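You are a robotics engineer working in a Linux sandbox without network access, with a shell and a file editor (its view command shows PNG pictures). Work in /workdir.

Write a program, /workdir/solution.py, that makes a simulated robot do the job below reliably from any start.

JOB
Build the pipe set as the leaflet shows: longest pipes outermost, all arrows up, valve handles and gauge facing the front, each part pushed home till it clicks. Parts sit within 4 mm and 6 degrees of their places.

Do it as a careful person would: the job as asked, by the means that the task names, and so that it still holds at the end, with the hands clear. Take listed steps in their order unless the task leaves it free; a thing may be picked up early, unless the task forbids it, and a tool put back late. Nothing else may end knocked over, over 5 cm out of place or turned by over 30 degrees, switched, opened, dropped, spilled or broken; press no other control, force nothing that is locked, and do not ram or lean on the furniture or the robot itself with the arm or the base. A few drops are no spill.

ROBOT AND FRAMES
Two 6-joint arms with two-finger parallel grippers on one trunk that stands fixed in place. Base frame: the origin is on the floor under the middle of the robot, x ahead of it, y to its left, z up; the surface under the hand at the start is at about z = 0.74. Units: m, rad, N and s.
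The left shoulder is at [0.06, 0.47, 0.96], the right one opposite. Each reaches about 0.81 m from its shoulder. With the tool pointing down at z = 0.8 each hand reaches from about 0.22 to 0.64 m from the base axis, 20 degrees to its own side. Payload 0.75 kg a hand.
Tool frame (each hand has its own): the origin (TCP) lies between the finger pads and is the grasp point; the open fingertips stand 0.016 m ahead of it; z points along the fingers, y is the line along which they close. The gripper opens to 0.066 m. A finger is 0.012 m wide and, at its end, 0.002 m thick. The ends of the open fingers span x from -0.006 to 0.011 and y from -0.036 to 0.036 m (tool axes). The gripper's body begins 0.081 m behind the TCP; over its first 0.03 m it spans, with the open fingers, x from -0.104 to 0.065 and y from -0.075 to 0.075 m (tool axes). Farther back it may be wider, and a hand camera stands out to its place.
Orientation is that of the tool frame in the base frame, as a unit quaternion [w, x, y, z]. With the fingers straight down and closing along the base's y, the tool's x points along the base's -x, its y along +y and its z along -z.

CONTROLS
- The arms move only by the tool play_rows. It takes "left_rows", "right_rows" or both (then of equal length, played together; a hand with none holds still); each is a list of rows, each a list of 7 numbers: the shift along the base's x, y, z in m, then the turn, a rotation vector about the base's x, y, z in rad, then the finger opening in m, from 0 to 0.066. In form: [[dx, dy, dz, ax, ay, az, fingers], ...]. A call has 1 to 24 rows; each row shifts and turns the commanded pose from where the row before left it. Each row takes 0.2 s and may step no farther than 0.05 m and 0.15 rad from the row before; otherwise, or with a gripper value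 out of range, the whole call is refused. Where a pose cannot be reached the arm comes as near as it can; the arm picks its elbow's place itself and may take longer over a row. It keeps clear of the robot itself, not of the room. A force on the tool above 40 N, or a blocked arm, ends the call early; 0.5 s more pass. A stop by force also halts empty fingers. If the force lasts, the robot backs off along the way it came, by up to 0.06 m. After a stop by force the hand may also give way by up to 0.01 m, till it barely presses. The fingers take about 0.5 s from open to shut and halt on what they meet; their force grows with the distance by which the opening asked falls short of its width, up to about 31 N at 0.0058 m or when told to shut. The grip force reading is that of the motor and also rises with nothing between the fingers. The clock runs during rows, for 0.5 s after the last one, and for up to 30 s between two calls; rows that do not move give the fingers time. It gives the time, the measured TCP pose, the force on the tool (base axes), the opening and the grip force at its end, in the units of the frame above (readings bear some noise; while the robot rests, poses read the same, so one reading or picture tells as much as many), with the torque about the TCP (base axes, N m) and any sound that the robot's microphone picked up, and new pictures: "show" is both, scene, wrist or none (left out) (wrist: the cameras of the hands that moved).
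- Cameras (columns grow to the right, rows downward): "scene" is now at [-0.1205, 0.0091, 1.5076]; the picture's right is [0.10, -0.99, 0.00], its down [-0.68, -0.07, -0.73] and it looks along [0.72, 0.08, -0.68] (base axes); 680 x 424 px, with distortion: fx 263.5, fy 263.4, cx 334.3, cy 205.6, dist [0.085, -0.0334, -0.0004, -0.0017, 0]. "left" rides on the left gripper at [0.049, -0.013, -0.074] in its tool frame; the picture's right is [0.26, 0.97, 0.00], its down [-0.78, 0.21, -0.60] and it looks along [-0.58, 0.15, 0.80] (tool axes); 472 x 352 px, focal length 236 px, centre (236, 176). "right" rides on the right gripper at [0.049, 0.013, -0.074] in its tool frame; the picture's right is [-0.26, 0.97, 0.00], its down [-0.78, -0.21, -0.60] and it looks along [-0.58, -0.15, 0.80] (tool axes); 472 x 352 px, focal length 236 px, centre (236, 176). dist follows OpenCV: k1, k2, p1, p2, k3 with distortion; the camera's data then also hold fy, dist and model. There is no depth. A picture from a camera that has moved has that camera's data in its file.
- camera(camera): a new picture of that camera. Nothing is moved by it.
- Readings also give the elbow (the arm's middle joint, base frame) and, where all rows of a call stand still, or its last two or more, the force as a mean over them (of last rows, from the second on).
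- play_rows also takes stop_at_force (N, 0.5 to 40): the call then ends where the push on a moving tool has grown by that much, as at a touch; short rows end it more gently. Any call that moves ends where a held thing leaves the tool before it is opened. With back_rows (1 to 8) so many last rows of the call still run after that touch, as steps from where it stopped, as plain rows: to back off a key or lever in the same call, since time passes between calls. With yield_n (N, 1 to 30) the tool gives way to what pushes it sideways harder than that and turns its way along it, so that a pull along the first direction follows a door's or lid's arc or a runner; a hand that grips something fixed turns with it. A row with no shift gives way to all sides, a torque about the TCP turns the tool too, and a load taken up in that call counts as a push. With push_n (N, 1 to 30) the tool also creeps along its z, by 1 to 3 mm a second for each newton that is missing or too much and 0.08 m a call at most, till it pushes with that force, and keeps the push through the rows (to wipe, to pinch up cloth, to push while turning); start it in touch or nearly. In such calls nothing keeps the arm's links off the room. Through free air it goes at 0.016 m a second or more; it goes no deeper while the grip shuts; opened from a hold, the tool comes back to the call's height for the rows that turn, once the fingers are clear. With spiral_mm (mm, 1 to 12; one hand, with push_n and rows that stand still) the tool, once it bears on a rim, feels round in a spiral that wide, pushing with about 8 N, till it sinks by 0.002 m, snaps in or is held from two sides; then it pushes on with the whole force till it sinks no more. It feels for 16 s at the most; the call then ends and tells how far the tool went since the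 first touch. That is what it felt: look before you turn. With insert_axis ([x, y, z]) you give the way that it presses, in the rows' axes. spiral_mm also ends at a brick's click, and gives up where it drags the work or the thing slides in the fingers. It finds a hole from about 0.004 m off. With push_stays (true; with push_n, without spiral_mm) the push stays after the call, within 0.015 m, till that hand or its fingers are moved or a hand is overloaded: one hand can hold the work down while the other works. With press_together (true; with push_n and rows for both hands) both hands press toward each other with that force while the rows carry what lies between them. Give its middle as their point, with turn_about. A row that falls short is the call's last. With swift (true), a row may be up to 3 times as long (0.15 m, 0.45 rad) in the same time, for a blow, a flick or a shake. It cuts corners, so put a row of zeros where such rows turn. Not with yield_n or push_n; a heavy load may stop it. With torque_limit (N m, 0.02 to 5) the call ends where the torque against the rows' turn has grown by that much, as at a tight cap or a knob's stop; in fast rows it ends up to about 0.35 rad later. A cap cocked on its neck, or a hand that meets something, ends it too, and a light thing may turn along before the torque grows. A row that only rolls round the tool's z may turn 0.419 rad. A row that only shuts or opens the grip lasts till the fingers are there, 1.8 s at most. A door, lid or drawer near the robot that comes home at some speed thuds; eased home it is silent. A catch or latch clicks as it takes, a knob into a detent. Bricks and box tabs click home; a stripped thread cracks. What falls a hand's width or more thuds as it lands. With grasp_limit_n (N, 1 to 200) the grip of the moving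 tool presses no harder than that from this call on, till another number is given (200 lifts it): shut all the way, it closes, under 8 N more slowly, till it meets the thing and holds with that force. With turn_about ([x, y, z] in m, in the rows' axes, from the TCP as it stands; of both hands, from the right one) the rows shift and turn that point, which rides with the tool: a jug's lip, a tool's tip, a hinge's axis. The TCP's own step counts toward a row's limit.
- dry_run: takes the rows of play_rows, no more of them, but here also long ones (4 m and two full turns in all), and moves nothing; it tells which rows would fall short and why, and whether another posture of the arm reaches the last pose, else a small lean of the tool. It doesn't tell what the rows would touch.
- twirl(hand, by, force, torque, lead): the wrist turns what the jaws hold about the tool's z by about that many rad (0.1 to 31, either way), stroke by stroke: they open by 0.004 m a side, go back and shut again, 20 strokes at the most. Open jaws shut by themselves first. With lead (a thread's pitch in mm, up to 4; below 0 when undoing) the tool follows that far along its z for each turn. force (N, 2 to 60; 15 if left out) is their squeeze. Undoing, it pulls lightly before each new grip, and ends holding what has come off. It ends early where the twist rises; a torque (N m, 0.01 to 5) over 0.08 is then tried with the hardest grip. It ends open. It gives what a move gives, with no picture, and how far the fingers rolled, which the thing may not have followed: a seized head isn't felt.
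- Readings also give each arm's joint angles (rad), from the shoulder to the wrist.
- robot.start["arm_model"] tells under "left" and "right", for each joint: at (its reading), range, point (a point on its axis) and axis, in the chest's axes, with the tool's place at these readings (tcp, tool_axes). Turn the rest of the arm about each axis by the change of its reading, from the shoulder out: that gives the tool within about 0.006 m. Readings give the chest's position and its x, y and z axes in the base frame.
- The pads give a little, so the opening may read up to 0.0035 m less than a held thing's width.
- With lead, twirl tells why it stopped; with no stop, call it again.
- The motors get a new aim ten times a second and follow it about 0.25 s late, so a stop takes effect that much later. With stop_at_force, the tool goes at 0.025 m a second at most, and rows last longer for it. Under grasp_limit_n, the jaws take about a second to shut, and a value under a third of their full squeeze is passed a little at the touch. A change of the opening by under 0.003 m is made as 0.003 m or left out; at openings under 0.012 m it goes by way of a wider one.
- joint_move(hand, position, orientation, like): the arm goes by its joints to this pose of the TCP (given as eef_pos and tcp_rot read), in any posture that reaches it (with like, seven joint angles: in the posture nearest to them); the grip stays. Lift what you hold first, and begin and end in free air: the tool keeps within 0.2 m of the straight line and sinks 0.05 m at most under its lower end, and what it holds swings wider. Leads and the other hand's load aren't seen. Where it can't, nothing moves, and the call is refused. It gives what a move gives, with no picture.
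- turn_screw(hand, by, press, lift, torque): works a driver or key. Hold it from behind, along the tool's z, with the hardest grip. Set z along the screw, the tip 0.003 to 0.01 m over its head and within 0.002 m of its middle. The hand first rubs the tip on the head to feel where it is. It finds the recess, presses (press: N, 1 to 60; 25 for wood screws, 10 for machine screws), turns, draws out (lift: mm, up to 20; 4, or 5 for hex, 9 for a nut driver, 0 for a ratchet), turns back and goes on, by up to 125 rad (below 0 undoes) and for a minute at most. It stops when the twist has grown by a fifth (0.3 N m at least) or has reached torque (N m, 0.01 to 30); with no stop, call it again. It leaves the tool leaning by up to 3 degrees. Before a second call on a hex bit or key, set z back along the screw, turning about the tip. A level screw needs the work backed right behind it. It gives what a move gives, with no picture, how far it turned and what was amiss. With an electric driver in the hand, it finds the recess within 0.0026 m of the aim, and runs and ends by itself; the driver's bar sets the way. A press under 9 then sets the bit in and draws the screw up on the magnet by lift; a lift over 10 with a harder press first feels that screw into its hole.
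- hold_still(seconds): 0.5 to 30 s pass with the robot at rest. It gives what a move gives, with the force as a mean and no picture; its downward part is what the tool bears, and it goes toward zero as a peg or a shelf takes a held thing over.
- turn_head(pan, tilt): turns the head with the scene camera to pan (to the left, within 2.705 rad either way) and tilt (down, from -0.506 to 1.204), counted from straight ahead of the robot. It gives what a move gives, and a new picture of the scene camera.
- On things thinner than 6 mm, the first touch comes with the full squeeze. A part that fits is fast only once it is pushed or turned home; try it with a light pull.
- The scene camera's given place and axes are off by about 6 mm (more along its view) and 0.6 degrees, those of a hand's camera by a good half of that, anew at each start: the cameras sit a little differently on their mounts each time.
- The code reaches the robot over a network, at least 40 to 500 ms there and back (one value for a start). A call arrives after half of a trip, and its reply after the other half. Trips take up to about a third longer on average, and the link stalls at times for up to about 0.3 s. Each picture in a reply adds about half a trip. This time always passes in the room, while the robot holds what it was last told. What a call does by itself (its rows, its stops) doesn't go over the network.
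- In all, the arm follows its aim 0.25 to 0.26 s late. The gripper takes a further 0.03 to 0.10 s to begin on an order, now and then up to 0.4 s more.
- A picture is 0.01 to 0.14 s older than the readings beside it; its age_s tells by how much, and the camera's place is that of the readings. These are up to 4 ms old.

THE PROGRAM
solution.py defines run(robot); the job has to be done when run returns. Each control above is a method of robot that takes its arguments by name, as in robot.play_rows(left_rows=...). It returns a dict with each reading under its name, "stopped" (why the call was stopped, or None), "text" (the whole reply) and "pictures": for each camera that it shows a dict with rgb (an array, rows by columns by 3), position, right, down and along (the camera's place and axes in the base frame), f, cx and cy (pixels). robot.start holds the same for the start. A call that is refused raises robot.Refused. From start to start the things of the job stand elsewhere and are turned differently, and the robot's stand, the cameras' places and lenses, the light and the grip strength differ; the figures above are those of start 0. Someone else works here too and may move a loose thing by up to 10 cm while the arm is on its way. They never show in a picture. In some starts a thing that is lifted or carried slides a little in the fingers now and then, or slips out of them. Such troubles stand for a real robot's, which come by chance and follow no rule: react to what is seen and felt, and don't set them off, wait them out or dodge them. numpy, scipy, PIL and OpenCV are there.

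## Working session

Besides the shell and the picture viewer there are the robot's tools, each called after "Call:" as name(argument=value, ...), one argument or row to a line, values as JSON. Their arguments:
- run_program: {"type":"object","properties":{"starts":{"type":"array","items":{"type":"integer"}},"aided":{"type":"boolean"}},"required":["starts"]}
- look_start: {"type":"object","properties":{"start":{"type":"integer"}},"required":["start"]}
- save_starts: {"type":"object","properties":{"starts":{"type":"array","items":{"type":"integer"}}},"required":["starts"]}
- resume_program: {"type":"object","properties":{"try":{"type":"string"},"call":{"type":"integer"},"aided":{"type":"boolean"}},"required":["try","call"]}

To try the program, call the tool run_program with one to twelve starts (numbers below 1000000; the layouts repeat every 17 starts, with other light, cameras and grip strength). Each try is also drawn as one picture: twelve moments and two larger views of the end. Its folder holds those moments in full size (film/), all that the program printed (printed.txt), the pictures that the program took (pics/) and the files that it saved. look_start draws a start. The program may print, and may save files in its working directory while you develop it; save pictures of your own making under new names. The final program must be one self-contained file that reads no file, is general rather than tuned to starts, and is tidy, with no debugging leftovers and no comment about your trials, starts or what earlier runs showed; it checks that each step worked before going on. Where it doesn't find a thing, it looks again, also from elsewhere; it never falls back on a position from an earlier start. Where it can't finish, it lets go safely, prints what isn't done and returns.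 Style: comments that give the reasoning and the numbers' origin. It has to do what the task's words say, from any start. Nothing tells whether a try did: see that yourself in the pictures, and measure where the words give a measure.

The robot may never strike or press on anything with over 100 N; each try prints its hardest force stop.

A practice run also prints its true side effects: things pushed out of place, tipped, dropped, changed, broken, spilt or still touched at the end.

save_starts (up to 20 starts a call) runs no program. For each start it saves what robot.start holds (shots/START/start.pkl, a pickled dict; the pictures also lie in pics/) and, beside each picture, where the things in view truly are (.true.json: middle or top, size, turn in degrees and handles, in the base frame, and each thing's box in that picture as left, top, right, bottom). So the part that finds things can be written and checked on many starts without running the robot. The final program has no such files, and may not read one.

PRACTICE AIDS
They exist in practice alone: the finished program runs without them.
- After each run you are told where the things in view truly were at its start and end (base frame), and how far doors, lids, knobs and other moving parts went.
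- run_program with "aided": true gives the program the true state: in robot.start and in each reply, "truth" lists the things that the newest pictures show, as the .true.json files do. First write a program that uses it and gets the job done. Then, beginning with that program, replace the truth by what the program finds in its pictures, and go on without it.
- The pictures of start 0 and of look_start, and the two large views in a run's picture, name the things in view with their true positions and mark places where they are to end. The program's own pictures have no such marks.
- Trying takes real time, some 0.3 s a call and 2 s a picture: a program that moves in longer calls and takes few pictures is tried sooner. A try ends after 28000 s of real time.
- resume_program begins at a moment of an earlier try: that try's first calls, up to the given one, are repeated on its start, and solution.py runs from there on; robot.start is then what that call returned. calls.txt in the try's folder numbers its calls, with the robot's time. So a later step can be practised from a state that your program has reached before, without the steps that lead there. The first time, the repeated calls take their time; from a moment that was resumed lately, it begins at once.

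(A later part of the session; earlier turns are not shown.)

```bash
cd /workdir/dev; cat s/p6_find.py; cat t61.py; cat t66.py
```

```text
# ----------------------------------------------------------------------------------------------
# Finding things. A guess at a pose is rated by how much better the colours in the pictures are
# explained with the thing there than without it.
# ----------------------------------------------------------------------------------------------

# How often a material (row) looks like another (column): tapes and labels bear white signs, white
# turns grey in the shade, and a bore shows the material of its wall.
LOOKS_LIKE = np.eye(OTHER + 1, dtype=np.float32) + 0.02
LOOKS_LIKE[[RED, BLUE, WHITE, GREY, COPPER], [WHITE, WHITE, GREY, WHITE, WOOD]] = 0.15
LOOKS_LIKE[[GREY, WHITE, YELLOW], ROBOT] = 0.15, 0.06, 0.1
LOOKS_LIKE[BORE, TABLE + 1:] = 0.5


class Evidence:
    """Pictures at half size, with the depth and the fitness of the known scene in each pixel."""

    def __init__(self, views, table, scene):
        self.views, self.table = views, table
        self.seen, self.fitness, self.depth, self.shown = [], [], [], []
        for view in views:
            likeness = view.arm.palette.likeness(view.blocks(2))
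            fitness = np.log(likeness @ LOOKS_LIKE.T)
            rays = view.rays(view.grid(2))
            depth = (table.local[:3, 3] - view.eye) @ table.local[:3, 2] / np.minimum(rays @ table.local[:3, 2], -1e-3)
            depth[view.robot_mask()[::2, ::2]] = 0
            # Walls, the floor and the leaflet make wide fields that are not table; nothing there needs explaining.
            seen = likeness.argmax(-1).astype(np.uint8)
            wide = (int(0.04 * view.f / max(view.eye[2] - TABLE_Z - 0.1, 0.06)),) * 2
            strange, bare = (cv2.blur((m & (depth > 0)).astype(np.float32), wide)
                             for m in (~np.isin(seen, (TABLE, WOOD)), seen == TABLE))
            backdrop = cv2.dilate(((strange > 0.7) & (bare < 0.04)).astype(np.uint8), np.ones(wide)) > 0
            fitness[..., OTHER] = fitness[..., TABLE:OTHER].max(-1)
            self.seen.append(seen)
            self.fitness.append(fitness.astype(np.float16))
            self.depth.append(depth.astype(np.float32))
            self.shown.append(np.where(backdrop, OTHER, TABLE).astype(np.uint8))
        for thing in scene:
            self.add(thing)

    def add(self, thing):
        for view, depth, shown in zip(self.views, self.depth, self.shown):
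            T = thing.pose(view)
            corners = view.project(apply(T, thing.shape.points[::7])) / 2
            (left, top), (right, bottom) = np.clip([corners.min(0) - 3, corners.max(0) + 4], 0, 999).astype(int)
            window = np.s_[top:bottom, left:right]
            rays = view.rays(view.grid(2)[window])
            far, material, _ = cast(view.eye, rays.reshape(-1, 3), [(thing.shape.solids, T)])
            nearer = far.reshape(rays.shape[:2]) < np.minimum(depth[window], 5)
            depth[window][nearer], shown[window][nearer] = far[nearer.ravel()], material[nearer.ravel()]

    def look_up(self, k, points):
        """Row and column of points in picture k, and whether nothing known hides them there."""
        view = self.views[k]
        pixels = view.project(points)
        column, row = np.moveaxis(np.clip((pixels + 0.5) // 2, 0, view.size // 2 - 1).astype(int), -1, 0)
        return (row, column), view.inside(pixels) & (norm(points - view.eye) < self.depth[k][row, column] + 2 * MM)

    def spots(self, colours, radius):
        """Places where the pictures agree on those colours and no known thing has them."""
        odd = [np.isin(seen, colours) & (depth > 0) & (shown != OTHER)
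               & (cv2.dilate(np.isin(shown, colours).astype(np.uint8), np.ones((5, 5))) == 0)
               for seen, depth, shown in zip(self.seen, self.depth, self.shown)]
        heights, points = TABLE_Z + np.arange(0, 0.13, 0.005), []
        for view, mask in zip(self.views, odd):
            pixels = view.grid(2)[cv2.medianBlur(mask.astype(np.uint8), 3) > 0]
            rays = view.rays(pixels[RNG.permutation(thinned(np.c_[pixels, 0 * pixels[:, 0]], radius / 3e-3))[:150]])
            points.append(view.eye + rays[:, None] * ((heights - view.eye[2]) / np.minimum(rays[:, 2:], -1e-3))[..., None])
        points = np.vstack(points)
        votes = -9.0 * ((abs(points[..., 0] - 0.42) > 0.35) | (abs(points[..., 1]) > 0.64))
        for k, mask in enumerate(odd):
            at, visible = self.look_up(k, points)
            votes += visible * (mask[at] - 2 * (self.seen[k][at] == TABLE) - ((self.seen[k][at] == WOOD) & (WOOD not in colours)))
        good = votes.max(1) >= 2
        points, votes, spots = points[good, votes.argmax(1)[good]], votes.max(1)[good], []
        near, free = norm(points[:, None] - points) < radius, np.ones(len(points), bool)
        while free.any() and len(spots) < 16:
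            group = near[((near @ (votes * free)) * free).argmax()] & free
            spots.append(np.average(points[group], 0, votes[group]))
            free &= ~group & (norm(points - spots[-1]) > 1.3 * radius)
        return spots

    def best_views(self, spot):
        """The nearest pictures that show the spot and what is around it."""
        around = spot + 0.02 * np.vstack([X, Y, -X, -Y, Z, 0.3 * Z])
        worth = np.array([self.look_up(k, around)[1].mean() / norm(spot - v.eye) for k, v in enumerate(self.views)])
        return np.argsort(-worth)[:np.clip(np.count_nonzero(worth), 1, 7)]

    def rate(self, shape, poses, pictures, count=100):
        """The gain for each pose, summed over the shape's surface in mm^2, in a typical picture."""
        some = np.linspace(0, len(shape.points) - 1, count).astype(int)
        points, materials = apply(poses, shape.points[some]), shape.materials[some]
        normals, gain = shape.normals[some] @ np.swapaxes(poses[:, :3, :3], 1, 2), 0
        for k in pictures:
            at, visible = self.look_up(k, points)
            facing = np.maximum((unit(self.views[k].eye - points) * normals).sum(-1), 0) * visible
            gain += (facing * (self.fitness[k][(*at, materials)] - self.fitness[k][(*at, self.shown[k][at])])).sum(1)
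        lowest = apply(inv(self.table.local), points.reshape(-1, 3))[:, 2].reshape(-1, count).min(1)
        likely = np.interp(lowest, np.array([-15, -5, 18, 26]) * MM, [0.3, 1, 1, 0.5])
        return gain * likely / (len(pictures) + 1) / count * shape.area

    def climb(self, thing, T, pictures):
        """Improve a guess by random steps that get smaller."""
        freedom = leave([30, 30, 0], [0, 0, 15]) if thing.flat else leave(4, 7)
        for size in np.geomspace(1, 0.15, 12 if thing.flat else 6):
            steps = np.vstack([np.zeros(6), RNG.normal(size=(40, 6)) * freedom * size])
            poses = moved(T, steps, apply(T, thing.shape.centre))
            T = poses[self.rate(thing.shape, poses, pictures, 300 if thing.flat else 100).argmax()]
        return T

    def guesses(self, thing, colours, spots):
        """The best poses that put a piece of the thing in those colours on one of the spots, with their pictures."""
        shape, found = thing.shape, []
        keys = shape.points[np.isin(shape.materials, colours)]
        keys = np.array([k.mean(0) for k in np.array_split(keys[keys[:, 2].argsort()], 1 + 2 * (len(colours) > 1))])
        turns = spin(2, spread(2 * np.pi, 15 * DEG))
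        rolls = turns[::3] if thing.front else np.eye(3)[None]
        lying = (turns[:, None] @ spin(0, np.pi / 2) @ rolls).reshape(-1, 3, 3)
        for R in (turns[:12], turns[12:]) if thing.flat else (rolls, lying):
            rated = []
            for spot, pictures in spots:
                poses = np.vstack([pose(spot - R @ key, R) for key in keys])
                if thing.flat:
                    poses[:, 2, 3] = 0
                    poses = self.table.local @ poses
                gains = self.rate(shape, poses, pictures)
                rated.append((gains.max(), poses[gains.argmax()], pictures))
            found += sorted(rated, key=lambda guess: -guess[0])[:4]
        return [(thing, self.climb(thing, T, pictures), pictures) for _, T, pictures in found]


PLAIN = 0.05  # blank faces measure up to 0.03, printed ones 0.07 or more


def busyness(view, thing, local, scene):
    """How much the brightness changes along the thing's z where its signs should be, if at that pose.

    Gives the weighted sum and the sum of the weights.
    """
    T = thing.frame(view) @ local
    points = apply(T, thing.shape.signs)
    near = cast(view.eye, unit(points - view.eye), [(thing.shape.solids, T)] + view.robot
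                + [(t.shape.solids, t.pose(view)) for t in scene if t is not thing])[0]
    facing = (unit(view.eye - points) * (thing.shape.sign_normals @ T[:3, :3].T)).sum(1)
    good = (abs(near - norm(points - view.eye)) < MM) & (facing > 0.4) & view.inside(view.project(points), 3)
    if good.sum() < 4:
        return 0, 0
    above, below = (cv2.remap(view.rgb.astype(np.float32), view.project(points[None, good] + step * T[:3, 2])
                              .astype(np.float32), None, cv2.INTER_LINEAR)[0].sum(1) for step in (MM, -MM))
    weight = (0.2 * facing / near)[good] ** 4
    return abs(above - below) / (above + below + 30) @ weight, weight.sum()


def agreement(view, thing, poses, scene):
    """How well the colours round a thing are explained, pixel by pixel, with it at each of the poses."""
    radius = 1.1 * thing.shape.radius * view.f / norm(thing.centre(view) - view.eye)
    step = np.ceil(radius / 40)
    around = np.mgrid[-radius:radius:step, -radius:radius:step].reshape(2, -1).T
    pixels = (view.project(thing.centre(view)) + around[norm(around) < radius]).round().astype(int)
    pixels = pixels[view.inside(pixels)]
    fitness = np.log(view.arm.palette.likeness(view.rgb[pixels[:, 1], pixels[:, 0]].astype(np.float32)) @ LOOKS_LIKE.T)
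    rays = view.rays(pixels)
    depth, material, _ = cast(view.eye, rays, [(t.shape.solids, t.pose(view)) for t in scene if t is not thing] + view.robot)
    hits = [cast(view.eye, rays, [(thing.shape.solids, thing.frame(view) @ local)]) for local in poses]
    shown = [np.where(far < depth, its, material) for far, its, _ in hits]
    return fitness[np.arange(len(rays)), shown].sum(1) * step ** 2


def faint_edges(view, thing, local, scene):
    """How well the edges of wood before wood show, were the thing at that pose. Gives the sum and their number."""
    _, pixels, normals, inner, outer, _ = outline(view, [replace(thing, local=local)], [t for t in scene if t is not thing], 2)
    faint = inner == outer
    if not faint.any():
        return 0, 0
    offset, suits = edges_near(view, pixels[faint], normals[faint], inner[faint], outer[faint], 3)
    return (suits * np.exp(-offset ** 2)).sum(), faint.sum()


def turn_right_way(views, thing, scene):
    """Some things have much the same outline both ways round; their pegs, tape, arrows, dial or handle tell which it is."""
    if thing.shape.flip is None:
        return
    poses = [thing.local, thing.local @ thing.shape.flip]
    if thing.clues is None:
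        # A dial that lies face down is not seen at all, and then the plain back has to tell.
        thing.clues = np.array([(0.5 * PLAIN, 0.5)] * 2)
    for view in views:
        if thing.flat:
            thing.clues += [faint_edges(view, thing, local, scene) for local in poses]
        elif thing.shape.signs is None:
            thing.clues[:, 0] += agreement(view, thing, poses, scene)
        else:
            thing.clues += [busyness(view, thing, local, scene) for local in poses]
    worth = thing.clues[:, 0] / thing.clues[:, 1]
    if thing.shape.signs is not None:
        worth *= [1 + (T[2, 2] > 0.9) for T in thing.frame() @ poses]  # things seldom stand on their heads
    LOG('      way round', thing.name, (worth * 100 if thing.shape.signs is not None or thing.flat else worth[0] - worth[1]), 'FLIPPED' * int(worth[1] > worth[0]))  #D
    if worth[1] > worth[0]:
        thing.local, thing.clues = poses[1], thing.clues[::-1]


def best_twin(views, thing, scene, reach=6):
    """Fit the thing as it is, as each of its twins and upright, and keep the best."""
    starts, tried = [thing.local @ twin for twin in (np.eye(4), *thing.shape.twins)], []
    ups = [np.sign(T[2, 2]) * (abs(T[2, 2]) > 0.55) for T in starts]  # what is not lying stands straight
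    for T, up in [*zip(starts, ups)] + [(starts[0], 1)] * (1 not in ups):
        thing.local = moved(T, np.r_[0, 0, 0, turn_between(T[:3, 2], up * Z)], apply(T, thing.middle))
        freedom = leave([8, 8, 0], [0, 0, 3]) if thing.flat else leave(4, [1, 1, 10] if up else 8)
        share = support(fit(views, {thing: freedom}, scene, reach)[thing])
        # Where the pictures tell little, it should stay as it is, and sooner stand on its foot than on its head.
        tried.append((share + 0.04 * (not tried) + 0.1 * (up > 0), thing.local))
    thing.local = max(tried, key=lambda t: t[0])[1]


def support(tally):
    """The share of a thing's edges that were found; a few points alone don't count for much."""
    return tally[0] / (tally[1] + 12)


def find(views, table, scene, missing):
    """Look for the missing things, best guess first; each that is found explains its pixels."""
    evidence, found, refuted = Evidence(views, table, scene), [], {t: [np.zeros(3)] for t in missing}
    # First the wooden things, then the parts by their key colours, then by any colour, as the key may be hidden.
    for flat, colours in ((True, ()),) * 2 + ((False, ()),) * 2 + ((False, (WHITE, COPPER, RED, BLUE, YELLOW, GREY)),) * 2:
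        sought = {t: (colours or (t.key,), 0.09 if flat else 0.017) for t in missing if t.flat == flat and t not in found}
        spots = {kind: [(s, evidence.best_views(s)) for s in evidence.spots(*kind)] for kind in set(sought.values())}
        guesses = [guess for t, kind in sought.items() for guess in evidence.guesses(
            t, kind[0], [spot for spot in spots[kind] if (norm(refuted[t] - spot[0]) < 0.03).sum() < 3])]
        while guesses:
            gains = [evidence.rate(t.shape, T[None], pictures, 400)[0] / t.shape.area for t, T, pictures in guesses]
            best = np.argmax([g * t.shape.area for g, (t, _, _) in zip(gains, guesses)])
            thing, T, pictures = guesses.pop(best)
            if gains[best] < 0.06:
                continue
            thing.attach(table, T)
            known = [*scene, *found, thing]
            best_twin([views[k] for k in pictures], thing, known, 12 if flat else 6)
            share = support(fit(views, {thing: leave([4, 4, 0], [0, 0, 2]) if flat else leave(2, 2)}, known, 4)[thing])
            # Things neither sink into the table nor hover; that tells long pipes from short ones in the stand.
            lowest = apply(thing.local, thing.shape.points)[:, 2].min()
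            if share > (0.6 if flat else 0.48) and -8 * MM < lowest < (24 * MM if share < 0.7 or lowest < 45 * MM else 1):
                found.append(thing)
                thing.clues = None
                turn_right_way(views, thing, known)
                evidence.add(thing)
                guesses = [guess for guess in guesses if guess[0] is not thing]
            else:
                LOG('      reject', thing.name, thing.centre() / MM, gains[best], share, lowest / MM) if share > .42 else 0  #D
                refuted[thing].append(thing.centre())
                thing.local = None
from rp import *
import glob
np.set_printoptions(precision=1,suppress=True)
for d in sorted(glob.glob('/workdir/runs/02[4-7]_*')):
    run=d.split('/')[-1]
    ck=sorted(int(re.search(r'ck(\d+)',f)[1]) for f in glob.glob(d+'/ck*.pkl'))[1]
    S=pickle.load(open(f'{d}/ck{ck}.pkl','rb'))
    ya=[round(np.degrees(np.arctan2(t[0][1,0],t[0][0,0]))) for t in S['things'][:3]]
    g=S['things'][3+11][0];pb=S['things'][2][0]
    print(run,int(run.split('start')[1])%17,ya,apply(inv(pb),g[:3,3])*1e3,[ (apply(inv(pb),S['things'][3+k][0][:3,3])*1e3).round() for k in (8,9,10) if S['things'][3+k][0][2,2]>.9])
"""cover in hand in 122: scores of both ways from the recorded pictures"""
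from rp import *
np.set_printoptions(precision=1,suppress=True,linewidth=220)
for run,k,items in (('027_start122',7,((324,327),(337,337),(337,344),(418,418),(418,422),(418,424))),('027_start122',6,((290,290),(290,293),(290,295))),('027_start122',5,((262,262),(262,265)))):
  for ck,n in items:
    w,R=at(run,ck);part=w.parts[k];views=views_at(w,R,n);views.sort(key=lambda v:v.arm is not part.parent)
    if len(views)>1: w.measure(views,part,IN_HAND,3)
    base=part.local;out=[]
    for tw in (np.eye(4),part.shape.twins[0]):
        part.local=base@tw;f,d=fit(views,{part:IN_HAND},w.scene,10,slack=dict.fromkeys(views,0))[part];out+=[round(f-.35*d),round(f/d,2)]
    print(run,k,n,len(views),out)
w,R=at('027_start122',308);part=w.parts[7];T=part.pose();views=views_at(w,R,313)+views_at(w,R,315)
best_twin(views,part,w.scene,8);print('lying',twist_between(T,part.pose())[3:]/DEG,(part.centre()-apply(T,part.middle))*1e3,fit(views,{part:leave(2,3)},w.scene,4)[part])
```

```bash
cd /workdir/dev; cat s/p8_world.py; grep -n "twins" s/*.py
```

```text
# ----------------------------------------------------------------------------------------------
# The scene, and moving and looking about in it.
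# ----------------------------------------------------------------------------------------------

# Poses of the left tool (x, y, z, azimuth, pitch) that show all of its half of the table and
# exercise every joint for the calibration; the right arm mirrors them, half a round later.
SURVEY = [(0.45, 0.21, 1.03, 0, 20), (0.40, 0.12, 1.02, -50, -10), (0.33, 0.09, 0.99, -20, -15),
          (0.38, 0.05, 1.03, 30, -15), (0.30, 0.12, 0.95, -15, 15), (0.34, 0.26, 1.02, -10, -15),
          (0.29, 0.30, 0.95, 20, 15), (0.29, 0.48, 0.95, -35, 15), (0.30, 0.51, 1.03, -100, -15),
          (0.41, 0.47, 1.03, -100, -15), (0.40, 0.44, 1.02, -60, -15), (0.41, 0.31, 1.02, 20, -15)]
PARKING = [(0.33, 0.37, 1.04, -25, 15), (0.3, 0.45, 1.09, 0, 25), (0.3, 0.46, 1.2, 0, 50)]
PATCHES = np.mgrid[0.33:0.6:0.25, -0.45:0.5:0.225].reshape(2, -1).T  # one picture of a search shows about that much
RESTING = leave([3, 3, 0], [0, 0, 1])


def gone(tally, share=0.3):
    """Whether too few of a thing's edges were found. Even white before a white wall shows 0.4 of them."""
    found, due = tally
    return due > 40 and found < share * due


def posture(arm, x, y, z, azimuth, pitch):
    mirror = 1 if arm.side == "left" else -1
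    return joints_for(arm.side, pose((x, mirror * y, z), tool_axes(mirror * azimuth * DEG, pitch * DEG)))


class World(Rig):
    def __init__(self, robot, things):
        super().__init__(robot)
        self.things, self.table = things, Thing("table", None, local=pose(Z * TABLE_Z))
        self.strange, self.edge = np.zeros((0, 3)), PLATFORM_X
        self.focus = np.array([0.42, 0, TABLE_Z])  # where the work goes on, and so where to look after a trouble

    @property
    def scene(self):
        return [t for t in self.things if all(a.local is not None for a in t.lineage())]

    def stand_straight(self, thing):
        """A loose thing that stands on the bare table cannot lean or sink in, whatever a fit says. Tells whether it is one."""
        T = thing.local
        held_up = any((abs(apply(inv(t.local), T[:3, 3])) < t.shape.points.max(0))[:2].all() for t in self.scene if t.flat)
        if held_up or abs(T[2, 2]) < 0.93 or apply(T, thing.shape.points)[:, 2].min() > 8 * MM:
            return False
        T = moved(T, np.r_[0, 0, 0, turn_between(T[:3, 2], np.sign(T[2, 2]) * Z)], apply(T, thing.middle))
        thing.local = pose(-Z * apply(T, thing.shape.points)[:, 2].min()) @ T
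        return True

    def freedom(self, thing, shift, turn):
        """How far a fit may move a loose thing."""
        if thing.flat:
            return RESTING
        return leave([shift, shift, 0.6], [0.2, 0.2, turn]) if self.stand_straight(thing) else leave(shift, turn)

    def space(self, arm, without=(), others=None, brush=0):
        """What the arm has to keep clear of, with the other arm as it stands or in the given postures."""
        other = self.other(arm)
        points = [apply(t.pose(), t.shape.points) for t in self.scene if t is not arm.held and t not in without]
        points += [arm_skin(other.side, q, other.width) for q in ([other.q] if others is None else others)]
        return Space(arm, np.vstack([self.strange, *points]), self.table.local, self.edge, brush)

    def go(self, arm, goal, opening=None, park=True):
        """Take a clear way to that posture, after the other arm has parked.

        Empty fingers go to the opening at once or, with none given, open wide at the end, out of the camera's way.
        """
        if arm.adrift:
            self.jump(arm, arm.q)
            LOG('    resync', arm.side, (arm.aim - arm.reading - lag(arm.side, arm.q)) * 1e3)  #D
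        if park:
            self.park(self.other(arm), goal)
        load = None
        if arm.held:
            points = apply(arm.held.local, arm.held.shape.points)
            load = points[thinned(points, 8 * MM)]
        elif opening is not None:
            arm.opening = float(opening)
        self.follow({arm: self.space(arm).route(goal, max(arm.width, arm.opening), load)})
        if not arm.held and opening is None and arm.opening < WIDE:
            self.set_opening(arm, WIDE)

    def park(self, arm, others_goal=None):
        """Go to the first parking place that leaves the other arm room, now and at its goal."""
        other, places = self.other(arm), np.array([posture(arm, *place) for place in PARKING])
        space = self.space(arm, others=[other.q] + [others_goal] * (others_goal is not None))
        q = places[space.room(places, WIDE, enough=0.06).argmax()]
        if norm(arm.q - q) > 0.1:
            self.go(arm, q, park=False)

    def viewpoint(self, arm, points, distance, liking, others=None):
        """A posture from which the arm's camera sees the points, and the share that it sees.

        liking(directions to the camera) rates the sides to look from, from 0 to 1.
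        """
        n, middle, camera = 3000, points.mean(0), arm.camera()
        R = tool_axes(RNG.uniform(-np.pi, np.pi, n), RNG.uniform(-0.5, 1.6, n)) @ spin(2, RNG.normal(0, 0.35, n))
        # The picture is clear in its middle, between the fingers, and on the side away from them.
        rays = unit(np.c_[RNG.normal(0, 0.1, n), RNG.uniform(-0.4, 0, n), np.ones(n)])
        reach = distance * RNG.uniform(1, 1.9, n)
        T = pose(middle - (R @ apply(camera, rays * reach[:, None])[..., None])[..., 0], R)
        Q, eyes = joints_for(arm.side, T), apply(T, camera[:3, 3])
        worth = (liking(unit(eyes - middle)) * distance / reach * (leeway(Q) > 0.05)
                 * np.exp(-0.5 * norm((Q - arm.q) * JOINT_LEVERS)))
        order = np.argsort(-worth)[:np.clip(np.count_nonzero(worth), 1, 300)]
        order = order[(self.space(arm, others=others).room(Q[order], WIDE, enough=0.02) > 0.015) & (worth[order] > 0)][:25]
        if not len(order):
            return None, 0
        other, things = self.other(arm), [(t.shape.solids, t.pose()) for t in self.scene]

        def share(k):
            """A point counts as seen if it is a little within or behind a thing, but not behind a hand."""
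            rays, far = unit(points - eyes[k]), norm(points - eyes[k])
            hands = robot_solids(other.side, other.q, other.width) + robot_solids(arm.side, Q[k], WIDE)
            return np.mean((cast(eyes[k], rays, things)[0] > far - 0.02) & (cast(eyes[k], rays, hands)[0] > far))

        seen = np.array([share(k) for k in order])
        best = np.argmax(worth[order] * seen ** 3)
        return Q[order[best]], seen[best]

    def look_at(self, points, distance, count, liking):
        """So many pictures of the points, each from a new side, by the nearest empty hand that can."""
        views, middle = [], points.mean(0)

        def worth(d):
            return liking(d) * np.prod([np.sin(angle_between(d, v.eye - middle)) ** 2 for v in views], 0)

        for arm in sorted(self.arms, key=lambda a: norm(SHOULDER[a.side] - middle)):
            while len(views) < count and not arm.held:
                q, seen = self.viewpoint(arm, points, distance, worth, others=[])
                if seen < 0.4:
                    break
                self.go(arm, q)
                views += self.pictures(arm)
        return views

    def search(self, around):
        """Check the scene round a place; then go on over the table, nearest places first, till nothing is missing."""
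        views, patch = [], 0.08 * ring(1, 0.5) + Z * (TABLE_Z + 0.04)
        for k, spot in enumerate([around[:2], *PATCHES[np.argsort(norm(PATCHES - around[:2]))]]):
            views += self.look_at(patch + np.r_[spot, 0], 0.24, 2 if k else 3, lambda d: d[:, 2] > 0.7)
            if not views:
                continue
            loose = [t for t in self.scene if t.parent is self.table]
            tallies = fit(views, {t: self.freedom(t, 1.5, 2) for t in loose}, self.scene, 6,
                          slack={view: leave(1.5, 0.3) for view in views})
            # What has slid along its own length still shows many of its edges, so all that fits poorly is sought anew.
            doubtful = {t: t.local for t in loose if gone(tallies[t], 0.5)}
            for thing in doubtful:
                thing.local = None
            sought = [t for t in self.things if t.local is None]
            LOG('    search', k, len(views), [(t.name, tallies[t].round() if t in loose else None) for t in sought])  #D
            find(views, self.table, self.scene, sought)
            LOG('      found', [(t.name, t.centre() / MM) for t in sought if t.local is not None])  #D
            missing = [t for t in sought if t.local is None and (t not in doubtful or gone(tallies[t]))]
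            for thing, local in doubtful.items():
                if thing.local is None and (thing.flat or thing not in missing):
                    thing.local = local  # till a board or holder is found, the arms keep clear of where it was
            if not missing:
                return
        raise Trouble("the %s is nowhere to be seen" % missing[0].name)

    def survey(self):
        """Look over the bare table with both hands at once."""
        views = []
        for k in range(len(SURVEY)):
            goals = {arm: posture(arm, *SURVEY[k - lag]) for arm, lag in zip(self.arms, (0, len(SURVEY) // 2))}
            if k:
                self.follow({arm: paced(arm.side, np.linspace(arm.q, q, 20)) for arm, q in goals.items()})
            else:
                for arm in reversed(self.arms):
                    self.jump(arm, goals[arm])
            views += self.pictures(*self.arms)
        return views

    def take_in(self, views):
        """Calibrate the arms and find everything."""
        known = calibrate(self.arms, views)
        find(views, self.table, [], [t for t in self.things if t.flat])
        fit(views, {self.table: leave([0, 0, 3], [0.3, 0.3, 0]), **{t: RESTING for t in self.scene}}, self.scene, 6, known=known)
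        find(views, self.table, self.scene, [t for t in self.things if t.local is None])
        fit(views, {self.table: leave([0, 0, 2], [0.2, 0.2, 0]), **{t: self.freedom(t, 2, 2) for t in self.scene}},
            self.scene, 4, known=known)
        for thing in (t for t in self.scene if t.flat):  # only now is it known which pegs are hidden
            turn_right_way(views, thing, self.scene)
        evidence = Evidence(views, self.table, self.scene)
        self.strange, self.edge = strange_obstacles(evidence), front_edge(evidence)
        LOG('  edge', self.edge)  #D
s/p2_shapes.py:150:    def __init__(self, solids, twins=(), flip=None, signs=None):
s/p2_shapes.py:157:        self.twins = [self.turned(turn) for turn in twins]
s/p6_find.py:202:    """Fit the thing as it is, as each of its twins and upright, and keep the best."""
s/p6_find.py:203:    starts, tried = [thing.local @ twin for twin in (np.eye(4), *thing.shape.twins)], []
s/pa_work.py:52:            starts += [(before @ twin, 20) for twin in part.shape.twins]
s/pb_job.py:20:        shape.twins = [pose((length - TAPE.sum()) * MM * Z) @ shape.flip]
```

```bash
cd /workdir/dev; cat s/p2_shapes.py | sed -n 120,293p; cat s/pb_job.py
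```

```text
def box(x, y, z, material):
    return Hull(list(itertools.product(x, y, z)), material)


def cast(eye, rays, things):
    """Distance, material and index of the first thing that each ray hits. Things: (solids, pose)."""
    depth, material, which = np.full(len(rays), 9.0), np.full(len(rays), TABLE), np.full(len(rays), -1)
    for k, (solids, T) in enumerate(things):
        o, d = (eye - T[:3, 3]) @ T[:3, :3], rays @ T[:3, :3]
        centres, radii = np.array([s.centre for s in solids]) - o, np.array([s.radius for s in solids])
        near = (centres @ d.T) ** 2 > ((centres ** 2).sum(1) - radii ** 2)[:, None]
        for solid, i in zip(solids, map(np.flatnonzero, near)):
            if len(i):
                t, m = solid.cast(o, d[i])
                first = t < depth[i]
                depth[i[first]], material[i[first]], which[i[first]] = t[first], m[first], k
    return depth, material, which


SKIN_GAP = 2.5


class Shape:
    """Solids, with points on their common surface.

    Twins are the turns (rotation vectors) after which it looks much the same. A half turn about
    the axis flip changes next to nothing in its outline; signs may name the spot (a box, in mm)
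    in which arrow heads or a dial tell those two ways apart.
    """

    def __init__(self, solids, twins=(), flip=None, signs=None):
        self.solids, self.flip, self.signs = solids, None, None
        points, normals, materials = (np.concatenate(x) for x in zip(*(s.skin(SKIN_GAP * MM) for s in solids)))
        bare = ~np.any([s.contains(points + normals * 0.02 * MM) for s in solids], 0)
        self.points, self.normals, self.materials = points[bare], normals[bare], materials[bare]
        self.centre = (self.points.min(0) + self.points.max(0)) / 2
        self.radius, self.area = norm(self.points - self.centre).max(), bare.sum() * SKIN_GAP ** 2
        self.twins = [self.turned(turn) for turn in twins]
        if flip is not None:
            self.flip = self.turned(np.pi * flip)
        if signs:
            marked = box(*signs, OTHER).contains(self.points)
            self.signs, self.sign_normals = self.points[marked], self.normals[marked]

    def turned(self, turn):
        return moved(np.eye(4), np.r_[0, 0, 0, turn], self.centre * Z)


PIPE_RADIUS = 7.5
TAPE = np.array([51, 29.7])  # how far the tape's edges are below the top of a pipe
DEPTH = 27     # how far a pipe is in a socket when it has clicked
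BEND = 38      # from a socket's mouth to the middle of its tee or elbow
PITCH = 90     # from one socket of the board to the next
RUN_Y, RUN_Z = 5, 37  # the axis of the pipe runs on the board
BOARD_HALF = np.array([205, 50]) * MM


def socket(mouth, inward, length, nut=WHITE):
    """A push-fit end: dark bore, collet, ribbed nut, collar, and the fitting's body as far as length."""
    return Lathe([(-0.05, 0, 7.7, 7.7, BORE), (0, 2, 11, 11, WHITE), (2, 2.8, 9.7, 9.7, WHITE),
                  (2.8, 10.6, 10.4, 14.4, nut), (10.6, 24.5, 14.7, 14.7, nut), (24.5, 27.3, 14.2, 14.2, WHITE),
                  (27.3, length, 11, 11, WHITE)], mouth, inward)


def knee(at):
    """The ball at the corner of an elbow."""
    z = np.array([-10.9, -8, -3, 3, 8, 10.9])
    r = np.sqrt(11 ** 2 - z ** 2)
    return Lathe(np.c_[z[:-1], z[1:], r[:-1], r[1:], np.full(5, WHITE)], at)


def rod(start, end, radius, material):
    axis = np.subtract(end, start)
    return Lathe([(0, norm(axis), radius, radius, material)], start, axis)


def board_solids():
    """x runs from HOT to COLD, and the labels are at the front, which is -y."""
    solids = [box((-205, 205), (-50, 50), (0, 18), WOOD)]
    for side, colour in ((-1, RED), (1, BLUE)):
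        def run(x, z=RUN_Z):
            return side * x, RUN_Y, z
        solids += [box((side * 25, side * 155), (-45, -23), (18, 18.2), colour), knee(run(45)),
                   socket(run(45 + BEND), -side * X, BEND), socket(run(135 - BEND), side * X, BEND),
                   socket(run(135 + BEND), -side * X, BEND), rod(run(83), run(97), PIPE_RADIUS, COPPER),
                   rod(run(173), run(205), PIPE_RADIUS, COPPER)]
        solids += [socket(run(x, RUN_Z + BEND), -Z, BEND) for x in (45, 135)]
        solids += [Hull([(side * x + dx, RUN_Y + s * y, z) for dx in (-5, 5) for s in (-1, 1)
                         for y, z in ((9.5, 18), (9.5, 41), (4, 46.5))], WHITE) for x in (90, 186)]
    return solids


def pipe_solids(length, body, tape):
    r, cuts = PIPE_RADIUS, (0, *(length - TAPE), length)
    bore = 6.8 if body == COPPER else 5.3
    return [Lathe([(a, b, r, r, m) for a, b, m in zip(cuts, cuts[1:], (body, tape, body))]
                  + [(-0.05, length + 0.05, bore, bore, BORE)])]


def cover_solids(colour):
    """A cap with a narrow hole on top and a wide mouth below."""
    return [Lathe([(0, 0.8, 13.6, 14.2, colour), (0.8, 8.7, 14.2, 14.2, colour), (8.7, 12.7, 14.2, 12.3, colour),
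                   (-0.05, 0, 11.4, 11.4, BORE), (12.7, 12.75, 7.7, 7.7, BORE)])]


def valve_solids(colour):
    head, shaft = [(-9.7, 42), (9.7, 42), (0, 56.4)], list(itertools.product((-4.3, 4.3), (21, 42)))
    return [socket((0, 0, 0), Z, 38), socket((0, 0, 76), -Z, 38), rod((0, 0, 38), (0, -16.4, 38), 7.6, WHITE),
            *(Hull([(x, y, z) for x, z in outline for y in (-24, -16.4)], colour) for outline in (head, shaft))]


def check_valve_solids():
    return [socket((0, 0, 0), Z, 31.3), socket((0, 0, 82), -Z, 31.3), rod((0, 0, 31.3), (0, 0, 50.7), 12.6, YELLOW)]


def gauge_solids():
    corners = 12 * spin(2, np.arange(6) * np.pi / 3)[..., 0]
    case = [(-13, -11.5, 23.6, 24.6, WHITE), (-11.5, -4, 24.6, 24.6, WHITE), (-4, 9.7, 23.5, 23.5, WHITE),
            (9.7, 11, 23.5, 22, WHITE)]
    return [socket((0, 0, 0), Z, 34.2), Hull([*(corners + 34.2 * Z), *(corners + 41.2 * Z)], YELLOW),
            box((-6.1, 6.1), (-6.1, 6.1), (41.2, 54), YELLOW), Lathe(case, (0, 0, 77), Y)]


def plug_solids():
    return [Lathe([(0, 30, PIPE_RADIUS, PIPE_RADIUS, GREY), (30, 48, 9.4, 9.4, GREY)])]


def bridge_solids():
    solids = [rod((-7, 0, BEND), (7, 0, BEND), PIPE_RADIUS, COPPER)]
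    for side, colour in ((-1, RED), (1, BLUE)):
        solids += [socket((side * 45, 0, 0), Z, BEND, colour), socket((side * 7, 0, BEND), side * X, BEND),
                   knee((side * 45, 0, BEND))]
    return solids


def pipe_stand_solids():
    return [box((-98, 98), (-55.5, 55.5), (0, 26), WOOD)]


def peg_board_solids():
    pegs = ((-72, -42), (-3.5, -42), (64, -42), (-73, 42), (16, 42), (75, 42))
    return [box((-100, 100), (-67.5, 67.5), (0, 12), WOOD), *(rod((*p, 12), (*p, 32), 6, WOOD) for p in pegs)]


# A finger, by slices along the tool's z: z, x from, x to, and how far its inner and outer faces
# lie beyond half the opening. From the task's figures and the other hand's view of it.
FINGER = np.array([(16, -1, 8, 0, 2), (0, -7, 12, 0.5, 9), (-17.5, -14, 16, 2, 17), (-37.5, -24, 24, 4.5, 25),
                   (-52, -29, 28, 6, 28), (-72, -23, 21, 6, 28)])
# The rest of the hand as boxes: cross bar, motor, the big and the small camera, wrist.
HAND_BOXES = [((-37, 21), (-76, 76), (-96, -72)), ((-42, 14), (-24, 24), (-135, -96)),
              ((-122, -42), (-26, 26), (-138, -96)), ((21, 63), (-25, 25), (-92, -70)),
              ((-26, 26), (-26, 26), (-205, -135))]
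FINGERS = [[Hull([(x, side * y, z) for z, *s in FINGER for x in s[:2] for y in s[2:]], ROBOT)] for side in (-1, 1)]
HAND_SOLIDS = [box(*b, ROBOT) for b in HAND_BOXES]


def finger_balls():
    """Balls (centre, radius) that fill the finger on the +y side."""
    balls = []
    for z in (14.5, 11, 7, 2, -4, -11, -19, -29, -41, -54, -66):
        x0, x1, y0, y1 = (np.interp(-z, -FINGER[:, 0], FINGER[:, k]) for k in range(1, 5))
        r = (y1 - y0) / 2
        balls += [(x, y0 + r, z, r) for x in np.linspace(x0 + 0.8 * r, x1 - 0.8 * r, 3)]
    return np.array(balls) * MM


def box_balls(sides):
    """Balls that fill a box, a little proud of its faces so as to cover most of its corners."""
    r = min(b - a for a, b in sides) / 2
    grid = [np.linspace(a + r, b - r, int(np.ceil((b - a - 2 * r) / (1.5 * r))) + 1) for a, b in sides]
    return np.array([(*c, 1.2 * r) for c in itertools.product(*grid)]) * MM


FINGER_BALLS, BODY_BALLS = finger_balls(), np.vstack([box_balls(b) for b in HAND_BOXES])
# ----------------------------------------------------------------------------------------------
# The job.
# ----------------------------------------------------------------------------------------------

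NUT, WAIST = 29.4, 22  # across a fitting's ribbed nut, and across its body
COVER_FOOT = 22.5        # where a cover comes to rest, counted from the foot of its pipe
ROUND_Z, ROUND_X = spin(2, TURNS) @ Y, spin(0, TURNS) @ Y


def on_axis(lines, *rows):
    """Sites to grip on a part's own axis, from rows of height, width and cost."""
    return [((0, 0, height), lines, width, cost) for height, width, cost in rows]


def pipe(name, length, body, tape, base, seat):
    if length < 90:  # the tape of the shortest pipes is in their middle, so only its arrows tell which end is up
        shape = Shape(pipe_solids(length, body, tape), flip=Y, signs=((-9, 9), (-9, 9), (length - 39.5, length - 33)))
    else:  # the others look much the same when turned over about their tape
        shape = Shape(pipe_solids(length, body, tape), flip=Y)
        shape.twins = [pose((length - TAPE.sum()) * MM * Z) @ shape.flip]
    # Held near its middle, a pipe does not swing in the fingers.
    sites = on_axis([Y], *((h, 2 * PIPE_RADIUS, ((h - 0.6 * length) / 35) ** 2) for h in range(length - 12, 20, -11)))
    return Part(name, shape, tape, sites=sites, base=base, seat=pose(np.array(seat) * MM))


def top_of(thing):
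    """Where, on its axis, the next part's foot comes to lie: a socket's depth below its top."""
    return np.array([0, 0, round(2 * thing.shape.centre[2] / MM) - DEPTH])


def pipe_set():
    """The board, the two holders, and the parts in the leaflet's order."""
    board = Part("board", Shape(board_solids(), [np.pi * Z]), front=True, flat=True,
                 sites=[((x, RUN_Y, RUN_Z + BEND - 18), ROUND_Z, NUT, 0) for x in (-PITCH / 2, PITCH / 2)])
    holders = [Thing("pipe stand", Shape(pipe_stand_solids()), flat=True),
               Thing("peg board", Shape(peg_board_solids(), flip=Z), flat=True)]

    def fitting(name, shape, key, base, sites, **more):
        return Part(name, shape, key, sites=sites, base=base, seat=pose(top_of(base) * MM), crown=2 * shape.centre * Z, **more)

    risers = [pipe(name, length, body, tape, board, (x * PITCH, RUN_Y, RUN_Z + BEND - DEPTH))
              for name, length, body, tape, x in (
                  ("red taped copper pipe", 94, COPPER, RED, -0.5), ("blue taped copper pipe", 82, COPPER, BLUE, 0.5),
                  ("long copper pipe", 118, COPPER, RED, -1.5), ("long plastic pipe", 118, WHITE, BLUE, 1.5))]
    rings = {colour: Shape(cover_solids(colour), [np.pi * Y]) for colour in (RED, BLUE)}
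    covers = [Part("collet cover on the " + riser.name, rings[riser.key], riser.key,
                   sites=on_axis([Y], (6, 29, 0), (8, 29, 0.2)), base=riser, seat=pose(COVER_FOOT * MM * Z),
                   travel=(top_of(riser)[2] + DEPTH - COVER_FOOT) * MM) for riser in risers]
    rolls = [a * DEG * Z for a in (-90, -60, -30, 30, 60, 90)]
    # Nuts are best held high, so that pads that slide in a push stay on them.
    body = on_axis(ROUND_Z, (16, NUT, 1.3), (20, NUT, 0.3), (38, WAIST, 0), (57, NUT, 1), (62, NUT, 0.2))
    body += [((0, -6.3, 38), [Y, -Y], 35.3, 1.5)]
    valves = [fitting(name, Shape(valve_solids(riser.key), rolls, Y), riser.key, riser, body, front=True, wings=[-Y])
              for name, riser in zip(("red service valve", "blue service valve"), risers)]
    check = fitting("check valve", Shape(check_valve_solids(), flip=Y, signs=((-13, 13), (-13, 13), (42, 49))),
                    YELLOW, risers[2], on_axis([Y], (20, NUT, 0.3), (41, 25.2, 0), (68, NUT, 0.3)))
    # Held by its flat faces, the gauge squares up to the fingers.
    dial = Shape(gauge_solids(), rolls[1:], Z, ((-12, 12), (-14, -12), (65, 89)))
    sites = [((0, -1, height), [Y, -Y], 25, 0) for height in (70, 84)] + on_axis(ROUND_Z, (20, NUT, 1.5), (38, 22, 2.5))
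    gauge = fitting("gauge", dial, YELLOW, risers[3], sites, front=True, wings=[X, -X])
    uppers = [pipe("red taped plastic pipe", 82, WHITE, RED, valves[0], top_of(valves[0])),
              pipe("blue taped plastic pipe", 94, WHITE, BLUE, valves[1], top_of(valves[1]))]
    plug = fitting("blanking plug", Shape(plug_solids(), [np.pi * Y]), GREY, check,
                   on_axis([Y], (38, 20, 0), (42, 20, 0.2), (16, 15, 0.5)) + on_axis([Z, -Z], (24, 48, 2)))
    # It is the red end of the link that clicks, and of a push on the blue half that end gets little.
    nuts = [((side * x, 0, z), lines, NUT, cost + 2 * (side > 0)) for side in (-1, 1)
            for x, z, lines, cost in ((23, BEND, ROUND_X, 0), (17, BEND, ROUND_X, 0.8), (45, 12, ROUND_Z, 2))]
    bridge = fitting("test link", Shape(bridge_solids()), RED, uppers[0], nuts, front=True)
    bridge.seat[0, 3], bridge.crown[0] = PITCH / 2 * MM, -25 * MM
    return board, holders, [*risers, *covers, *valves, check, gauge, *uppers, plug, bridge]


def run(robot):
    fitter = Fitter(robot)
    try:
        fitter.build()
    except Trouble as trouble:
        print("Stopped: %s." % trouble)
    finally:
        fitter.withdraw()
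    for part in fitter.parts:
        if part.parent is not part.base:
            print("Not done: the %s is not fitted." % part.name)
        elif part.off is not None and (norm(part.off[:3]) > 4 * MM or norm(part.off[3:]) > 6 * DEG):
            print("In doubt: the %s clicked, but looks %.0f mm and %.0f degrees off."
                  % (part.name, norm(part.off[:3]) / MM, norm(part.off[3:]) / DEG))
    print("%d of %d parts have clicked home." % (sum(p.parent is p.base for p in fitter.parts), len(fitter.parts)))
```

```bash
cd /workdir/dev; cat t63.py; cat rp.py; cat hook.py; cat ed.py
```

```text
"""twin margin of covers and plugs in refit, by replay"""
from rp import *
import glob,io,contextlib
np.set_printoptions(precision=1,suppress=True,linewidth=220)
r0=sol.Hands.refit
res=[]
def refit(s,views,part,freedom):
    t=r0(s,views,part,freedom)
    if part.shape.flip is None and part.shape.twins and not part.flat:
        keep=part.local;st=sol.RNG.bit_generator.state
        part.local=keep@part.shape.twins[0];f,d=fit(views,{part:freedom},s.scene,10,slack=dict.fromkeys(views,0))[part];part.local=keep
        f0,d0=t[part];res.append((part.name[:6],R.n,len(views),'H' if part.parent in s.arms else 'T',round(f-.35*d-f0+.35*d0),round(f0/(d0+1),2)))
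    return t
sol.Hands.refit=refit
for d in sorted(glob.glob('/workdir/runs/'+sys.argv[1])):
    run=d.split('/')[-1];L=open(d+'/log.txt').read().split('\n');res=[]
    cks=sorted(int(re.search(r'ck(\d+)',f)[1]) for f in glob.glob(d+'/ck*.pkl'))
    LL=hook.readlog(d)
    for l in L:
        m=re.match(r'\s*(\d+)\s+\d+s (COLLET|BLANKING).* (pick|seat|take_over) ',l)
        if not m: continue
        n=int(m[1]);ck=max(c for c in cks if c<=n);nxt=min([c for c in cks if c>n]+[10**6])
        R=Replay(LL,ck,nxt);w=Fitter(R);hook.restore(w,vars(sol),f'{d}/ck{ck}.pkl')
        for a in w.arms: a.hold=a.width
        part=max([p for p in w.parts if p.name.upper() in l],key=lambda p:len(p.name))
        try:
            with contextlib.redirect_stdout(io.StringIO()): w.persist(w.advance,part,'ASIDE' in l)
        except (Done,Trouble): pass
    print(run,' '.join(f'{r[0][0]}{r[1]}{r[3]}{r[2]}:{r[4]}' for r in res),flush=True)
"""rp.py run ck calls [cols scale]: replay offline from a checkpoint; overlays of the last fit at those calls."""
from ds import *
import hook,os
class Done(BaseException): pass
class Replay:
    class Refused(Exception): pass
    def __init__(s,L,n,last): s.L={x[0]:x for x in L};s.start=L[0][3];s.n=n;s.last=last
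    def __getattr__(s,name):
        def g(**k):
            s.n+=1
            if s.n>s.last or s.n not in s.L: raise Done
            x=s.L[s.n]
            if x[1]!=name or set(x[2])!=set(k): print('DIVERGED at',s.n,name,list(k),x[1],list(x[2]));raise Done
            return x[3]
        return g
def at(run,ck,last=10**6):
    d='/workdir/runs/'+run;R=Replay(hook.readlog(d),ck,last);w=Fitter(R);hook.restore(w,vars(sol),f'{d}/ck{ck}.pkl')
    return w,R
def views_at(w,R,n):
    r=R.L[n][3];w.note(r);return [View(r['pictures'][a.side],a,w.other(a)) for a in w.arms if a.side in r['pictures']]
def ov(v,scene,wanted,scale=1.4):
    P,u,n,a,b,o=outline(v,wanted,scene,3);im=cv2.resize(v.rgb,None,fx=scale,fy=scale,interpolation=cv2.INTER_CUBIC)
    if len(P):
        off,su=edges_near(v,u,n,a,b,4);sh=su*np.exp(-.5*(off/.7)**2);sh=sh.sum(1)/(sh.sum(1)+.06)
        for x,s,c in zip((u+.5)*scale-.5,sh,a!=b): cv2.circle(im,tuple(np.round(x).astype(int)),1,((0,255,0) if s>.5 else (255,0,255)) if c else (255,255,0),-1)
    return im[::-1,::-1]
if __name__=='__main__':
    calls=[int(x) for x in sys.argv[3].split(',')];w,R=at(sys.argv[1],int(sys.argv[2]),max(calls));ims={}
    np.set_printoptions(precision=1);fit0=sol.fit
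    def fit1(views,free,scene,*a,**k):
        r=fit0(views,free,scene,*a,**k)
        if R.n in calls: ims[R.n]=[ov(v,scene,list(r),float(sys.argv[5]) if len(sys.argv)>5 else 1.4) for v in views[-3:]]
        return r
    sol.fit=fit1
    if os.environ.get('V'): sol.LOG=lambda *a:print(R.n,*[round(x,2) if isinstance(x,float) else x for x in a])
    try: hook.go_on(w)
    except (Done,Trouble): pass
    finally: sheet(sum(ims.values(),[]),'/workdir/v/a.png',int(sys.argv[4]) if len(sys.argv)>4 else 2)
"""Development only: recording, checkpoints and resuming."""
import pickle,time,io,sys,os,traceback,zlib
import numpy as np
MODES=['']
class Rec:
    def __init__(s,robot,n0=0):
        s._r=robot;s.start=robot.start;s.Refused=robot.Refused;s.n=n0;s.t=0;s.truth={};s.f=open('log.bin','wb');s.put('start',{},robot.start)
    def put(s,n,k,r):
        for t in r.get('truth') or []: s.truth.setdefault(t['name'],[]).append((s.n,t))
        s.t=r.get('time_s',s.t);pickle.dump((s.n,n,k,r),s.f);s.f.flush()
    def __getattr__(s,n):
        f=getattr(s._r,n)
        def g(**k):
            s.n+=1;r=f(**k);s.put(n,k,r);return r
        return g
def readlog(d):
    out=[];f=open(d+'/log.bin','rb')
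    try:
        while True: out.append(pickle.load(f))
    except (EOFError,pickle.UnpicklingError): return out
def dump(w,G,name):
    idx=lambda p:None if p is None else 'table' if p is w.table else p.side if p in w.arms else w.things.index(p)
    S=dict(things=[(t.local,idx(t.parent),t.clues) for t in w.things],table=w.table.local,rng=G['RNG'].bit_generator.state,
        w={k:v for k,v in vars(w).items() if k not in('robot','arms','things','table','board','parts','cleared')},cleared=[(idx(a),idx(b)) for a,b in w.cleared],
        arms=[{k:(idx(v) if k=='held' else vars(v) if k=='palette' else v) for k,v in vars(a).items()} for a in w.arms])
    pickle.dump(S,open(name,'wb'))
def restore(w,G,name):
    S=pickle.load(open(name,'rb'))
    obj=lambda i:None if i is None else w.table if i=='table' else w.arms[i=='right'] if isinstance(i,str) else w.things[i]
    for t,(l,p,c) in zip(w.things,S['things']): t.local,t.parent,t.clues=l,obj(p),c
    w.table.local=S['table'];G['RNG'].bit_generator.state=S['rng'];vars(w).update(S['w']);w.cleared=[(obj(a),obj(b)) for a,b in S.get('cleared',[])]
    for a,d in zip(w.arms,S['arms']):
        for k,v in d.items():
            if k=='palette': vars(a.palette).update(v)
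            else: setattr(a,k,obj(v) if k=='held' else v)
def go_on(w):
    if not (getattr(w,'sorted',0) or getattr(w,'ready',0)): w.persist(w.begin);w.persist(w.place_board);w.sort_out()
    for p in w.parts:
        if p.parent is not p.base: w.persist(w.advance,p)
def wrap(G,resume):
    so=G['Fitter'].sort_out
    def sort_out(w): so(w);w.sorted=1
    G['Fitter'].sort_out=sort_out
    run0=G['run'];F=G['Fitter'];np.set_printoptions(precision=1,suppress=True,linewidth=200)
    def run(robot):
        n0=int(resume[1]) if resume else 0
        if resume: robot.start=dict(robot.start,pictures=readlog('/workdir/runs/'+resume[0])[0][3]['pictures'] if 0 else pickle.load(open(f'/workdir/runs/{resume[0]}/first.pkl','rb')))
        pickle.dump(robot.start['pictures'],open('first.pkl','wb'))
        R=Rec(robot,n0);t0=time.time()
        out=open('log.txt','w');np.set_printoptions(legacy='1.25')
        G['LOG']=lambda *a:print(f'{R.n:4d} {R.t:4.0f}s',*[round(x,2) if isinstance(x,float) else x for x in a],flush=True,file=out)
        G['CHECK']=lambda w:dump(w,G,f'ck{R.n}.pkl')
        if resume: F.build=lambda w:(restore(w,G,f'/workdir/runs/{resume[0]}/ck{n0}.pkl'),go_on(w))
        mode=MODES[int(abs(robot.start['left_eef_pos'][0])*1e4)%len(MODES)];print('MODE',mode) if mode else 0
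        if mode=='press':
            push=F.push
            F.push=lambda w,arm,home,point:True if arm.held and arm.held.crown is not None else push(w,arm,home,point)
        if mode=='drop':
            follow=F.follow;rng=np.random.default_rng(int(abs(robot.start['left_eef_pos'][1])*1e4))
            def f(w,paths):
                for arm,path in paths.items():
                    if arm.held and not arm.held.flat and len(path)>14 and arm.way_out is None and rng.uniform()<0.15:
                        follow(w,{arm:path[:max(3,int(len(path)*rng.uniform(0,.8)))]});G['LOG']('FORCED DROP',arm.held.name,arm.held.centre()*1e3);print('FORCED DROP',arm.held.name)
                        w.note(R.play_rows(**{arm.side+'_rows':[[0]*6+[min(.066,arm.width+.012)]]*2+[[0]*7]*3}));w.play({arm:arm.rest(1)})
                follow(w,paths)
            F.follow=f
        try: run0(R)
        finally: print('END calls',R.n,'sim',round(R.t),'cpu',round(time.process_time()),'real',round(time.time()-t0),'MB',__import__('resource').getrusage(0).ru_maxrss//1000)
    return run
def sub(p,a,b,n=1):
    p='/workdir/dev/'+p;s=open(p).read(); assert s.count(a)>=1,(p,a); assert n!=1 or s.count(a)==1,(p,a,s.count(a)); open(p,'w').write(s.replace(a,b))
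def cut(p,a,b,new):
    """Replace from the start of a up to the start of b (None: the end)."""
    p='/workdir/dev/'+p;s=open(p).read();i=s.index(a);j=s.index(b,i+1) if b else len(s);open(p,'w').write(s[:i]+new+s[j:])
```

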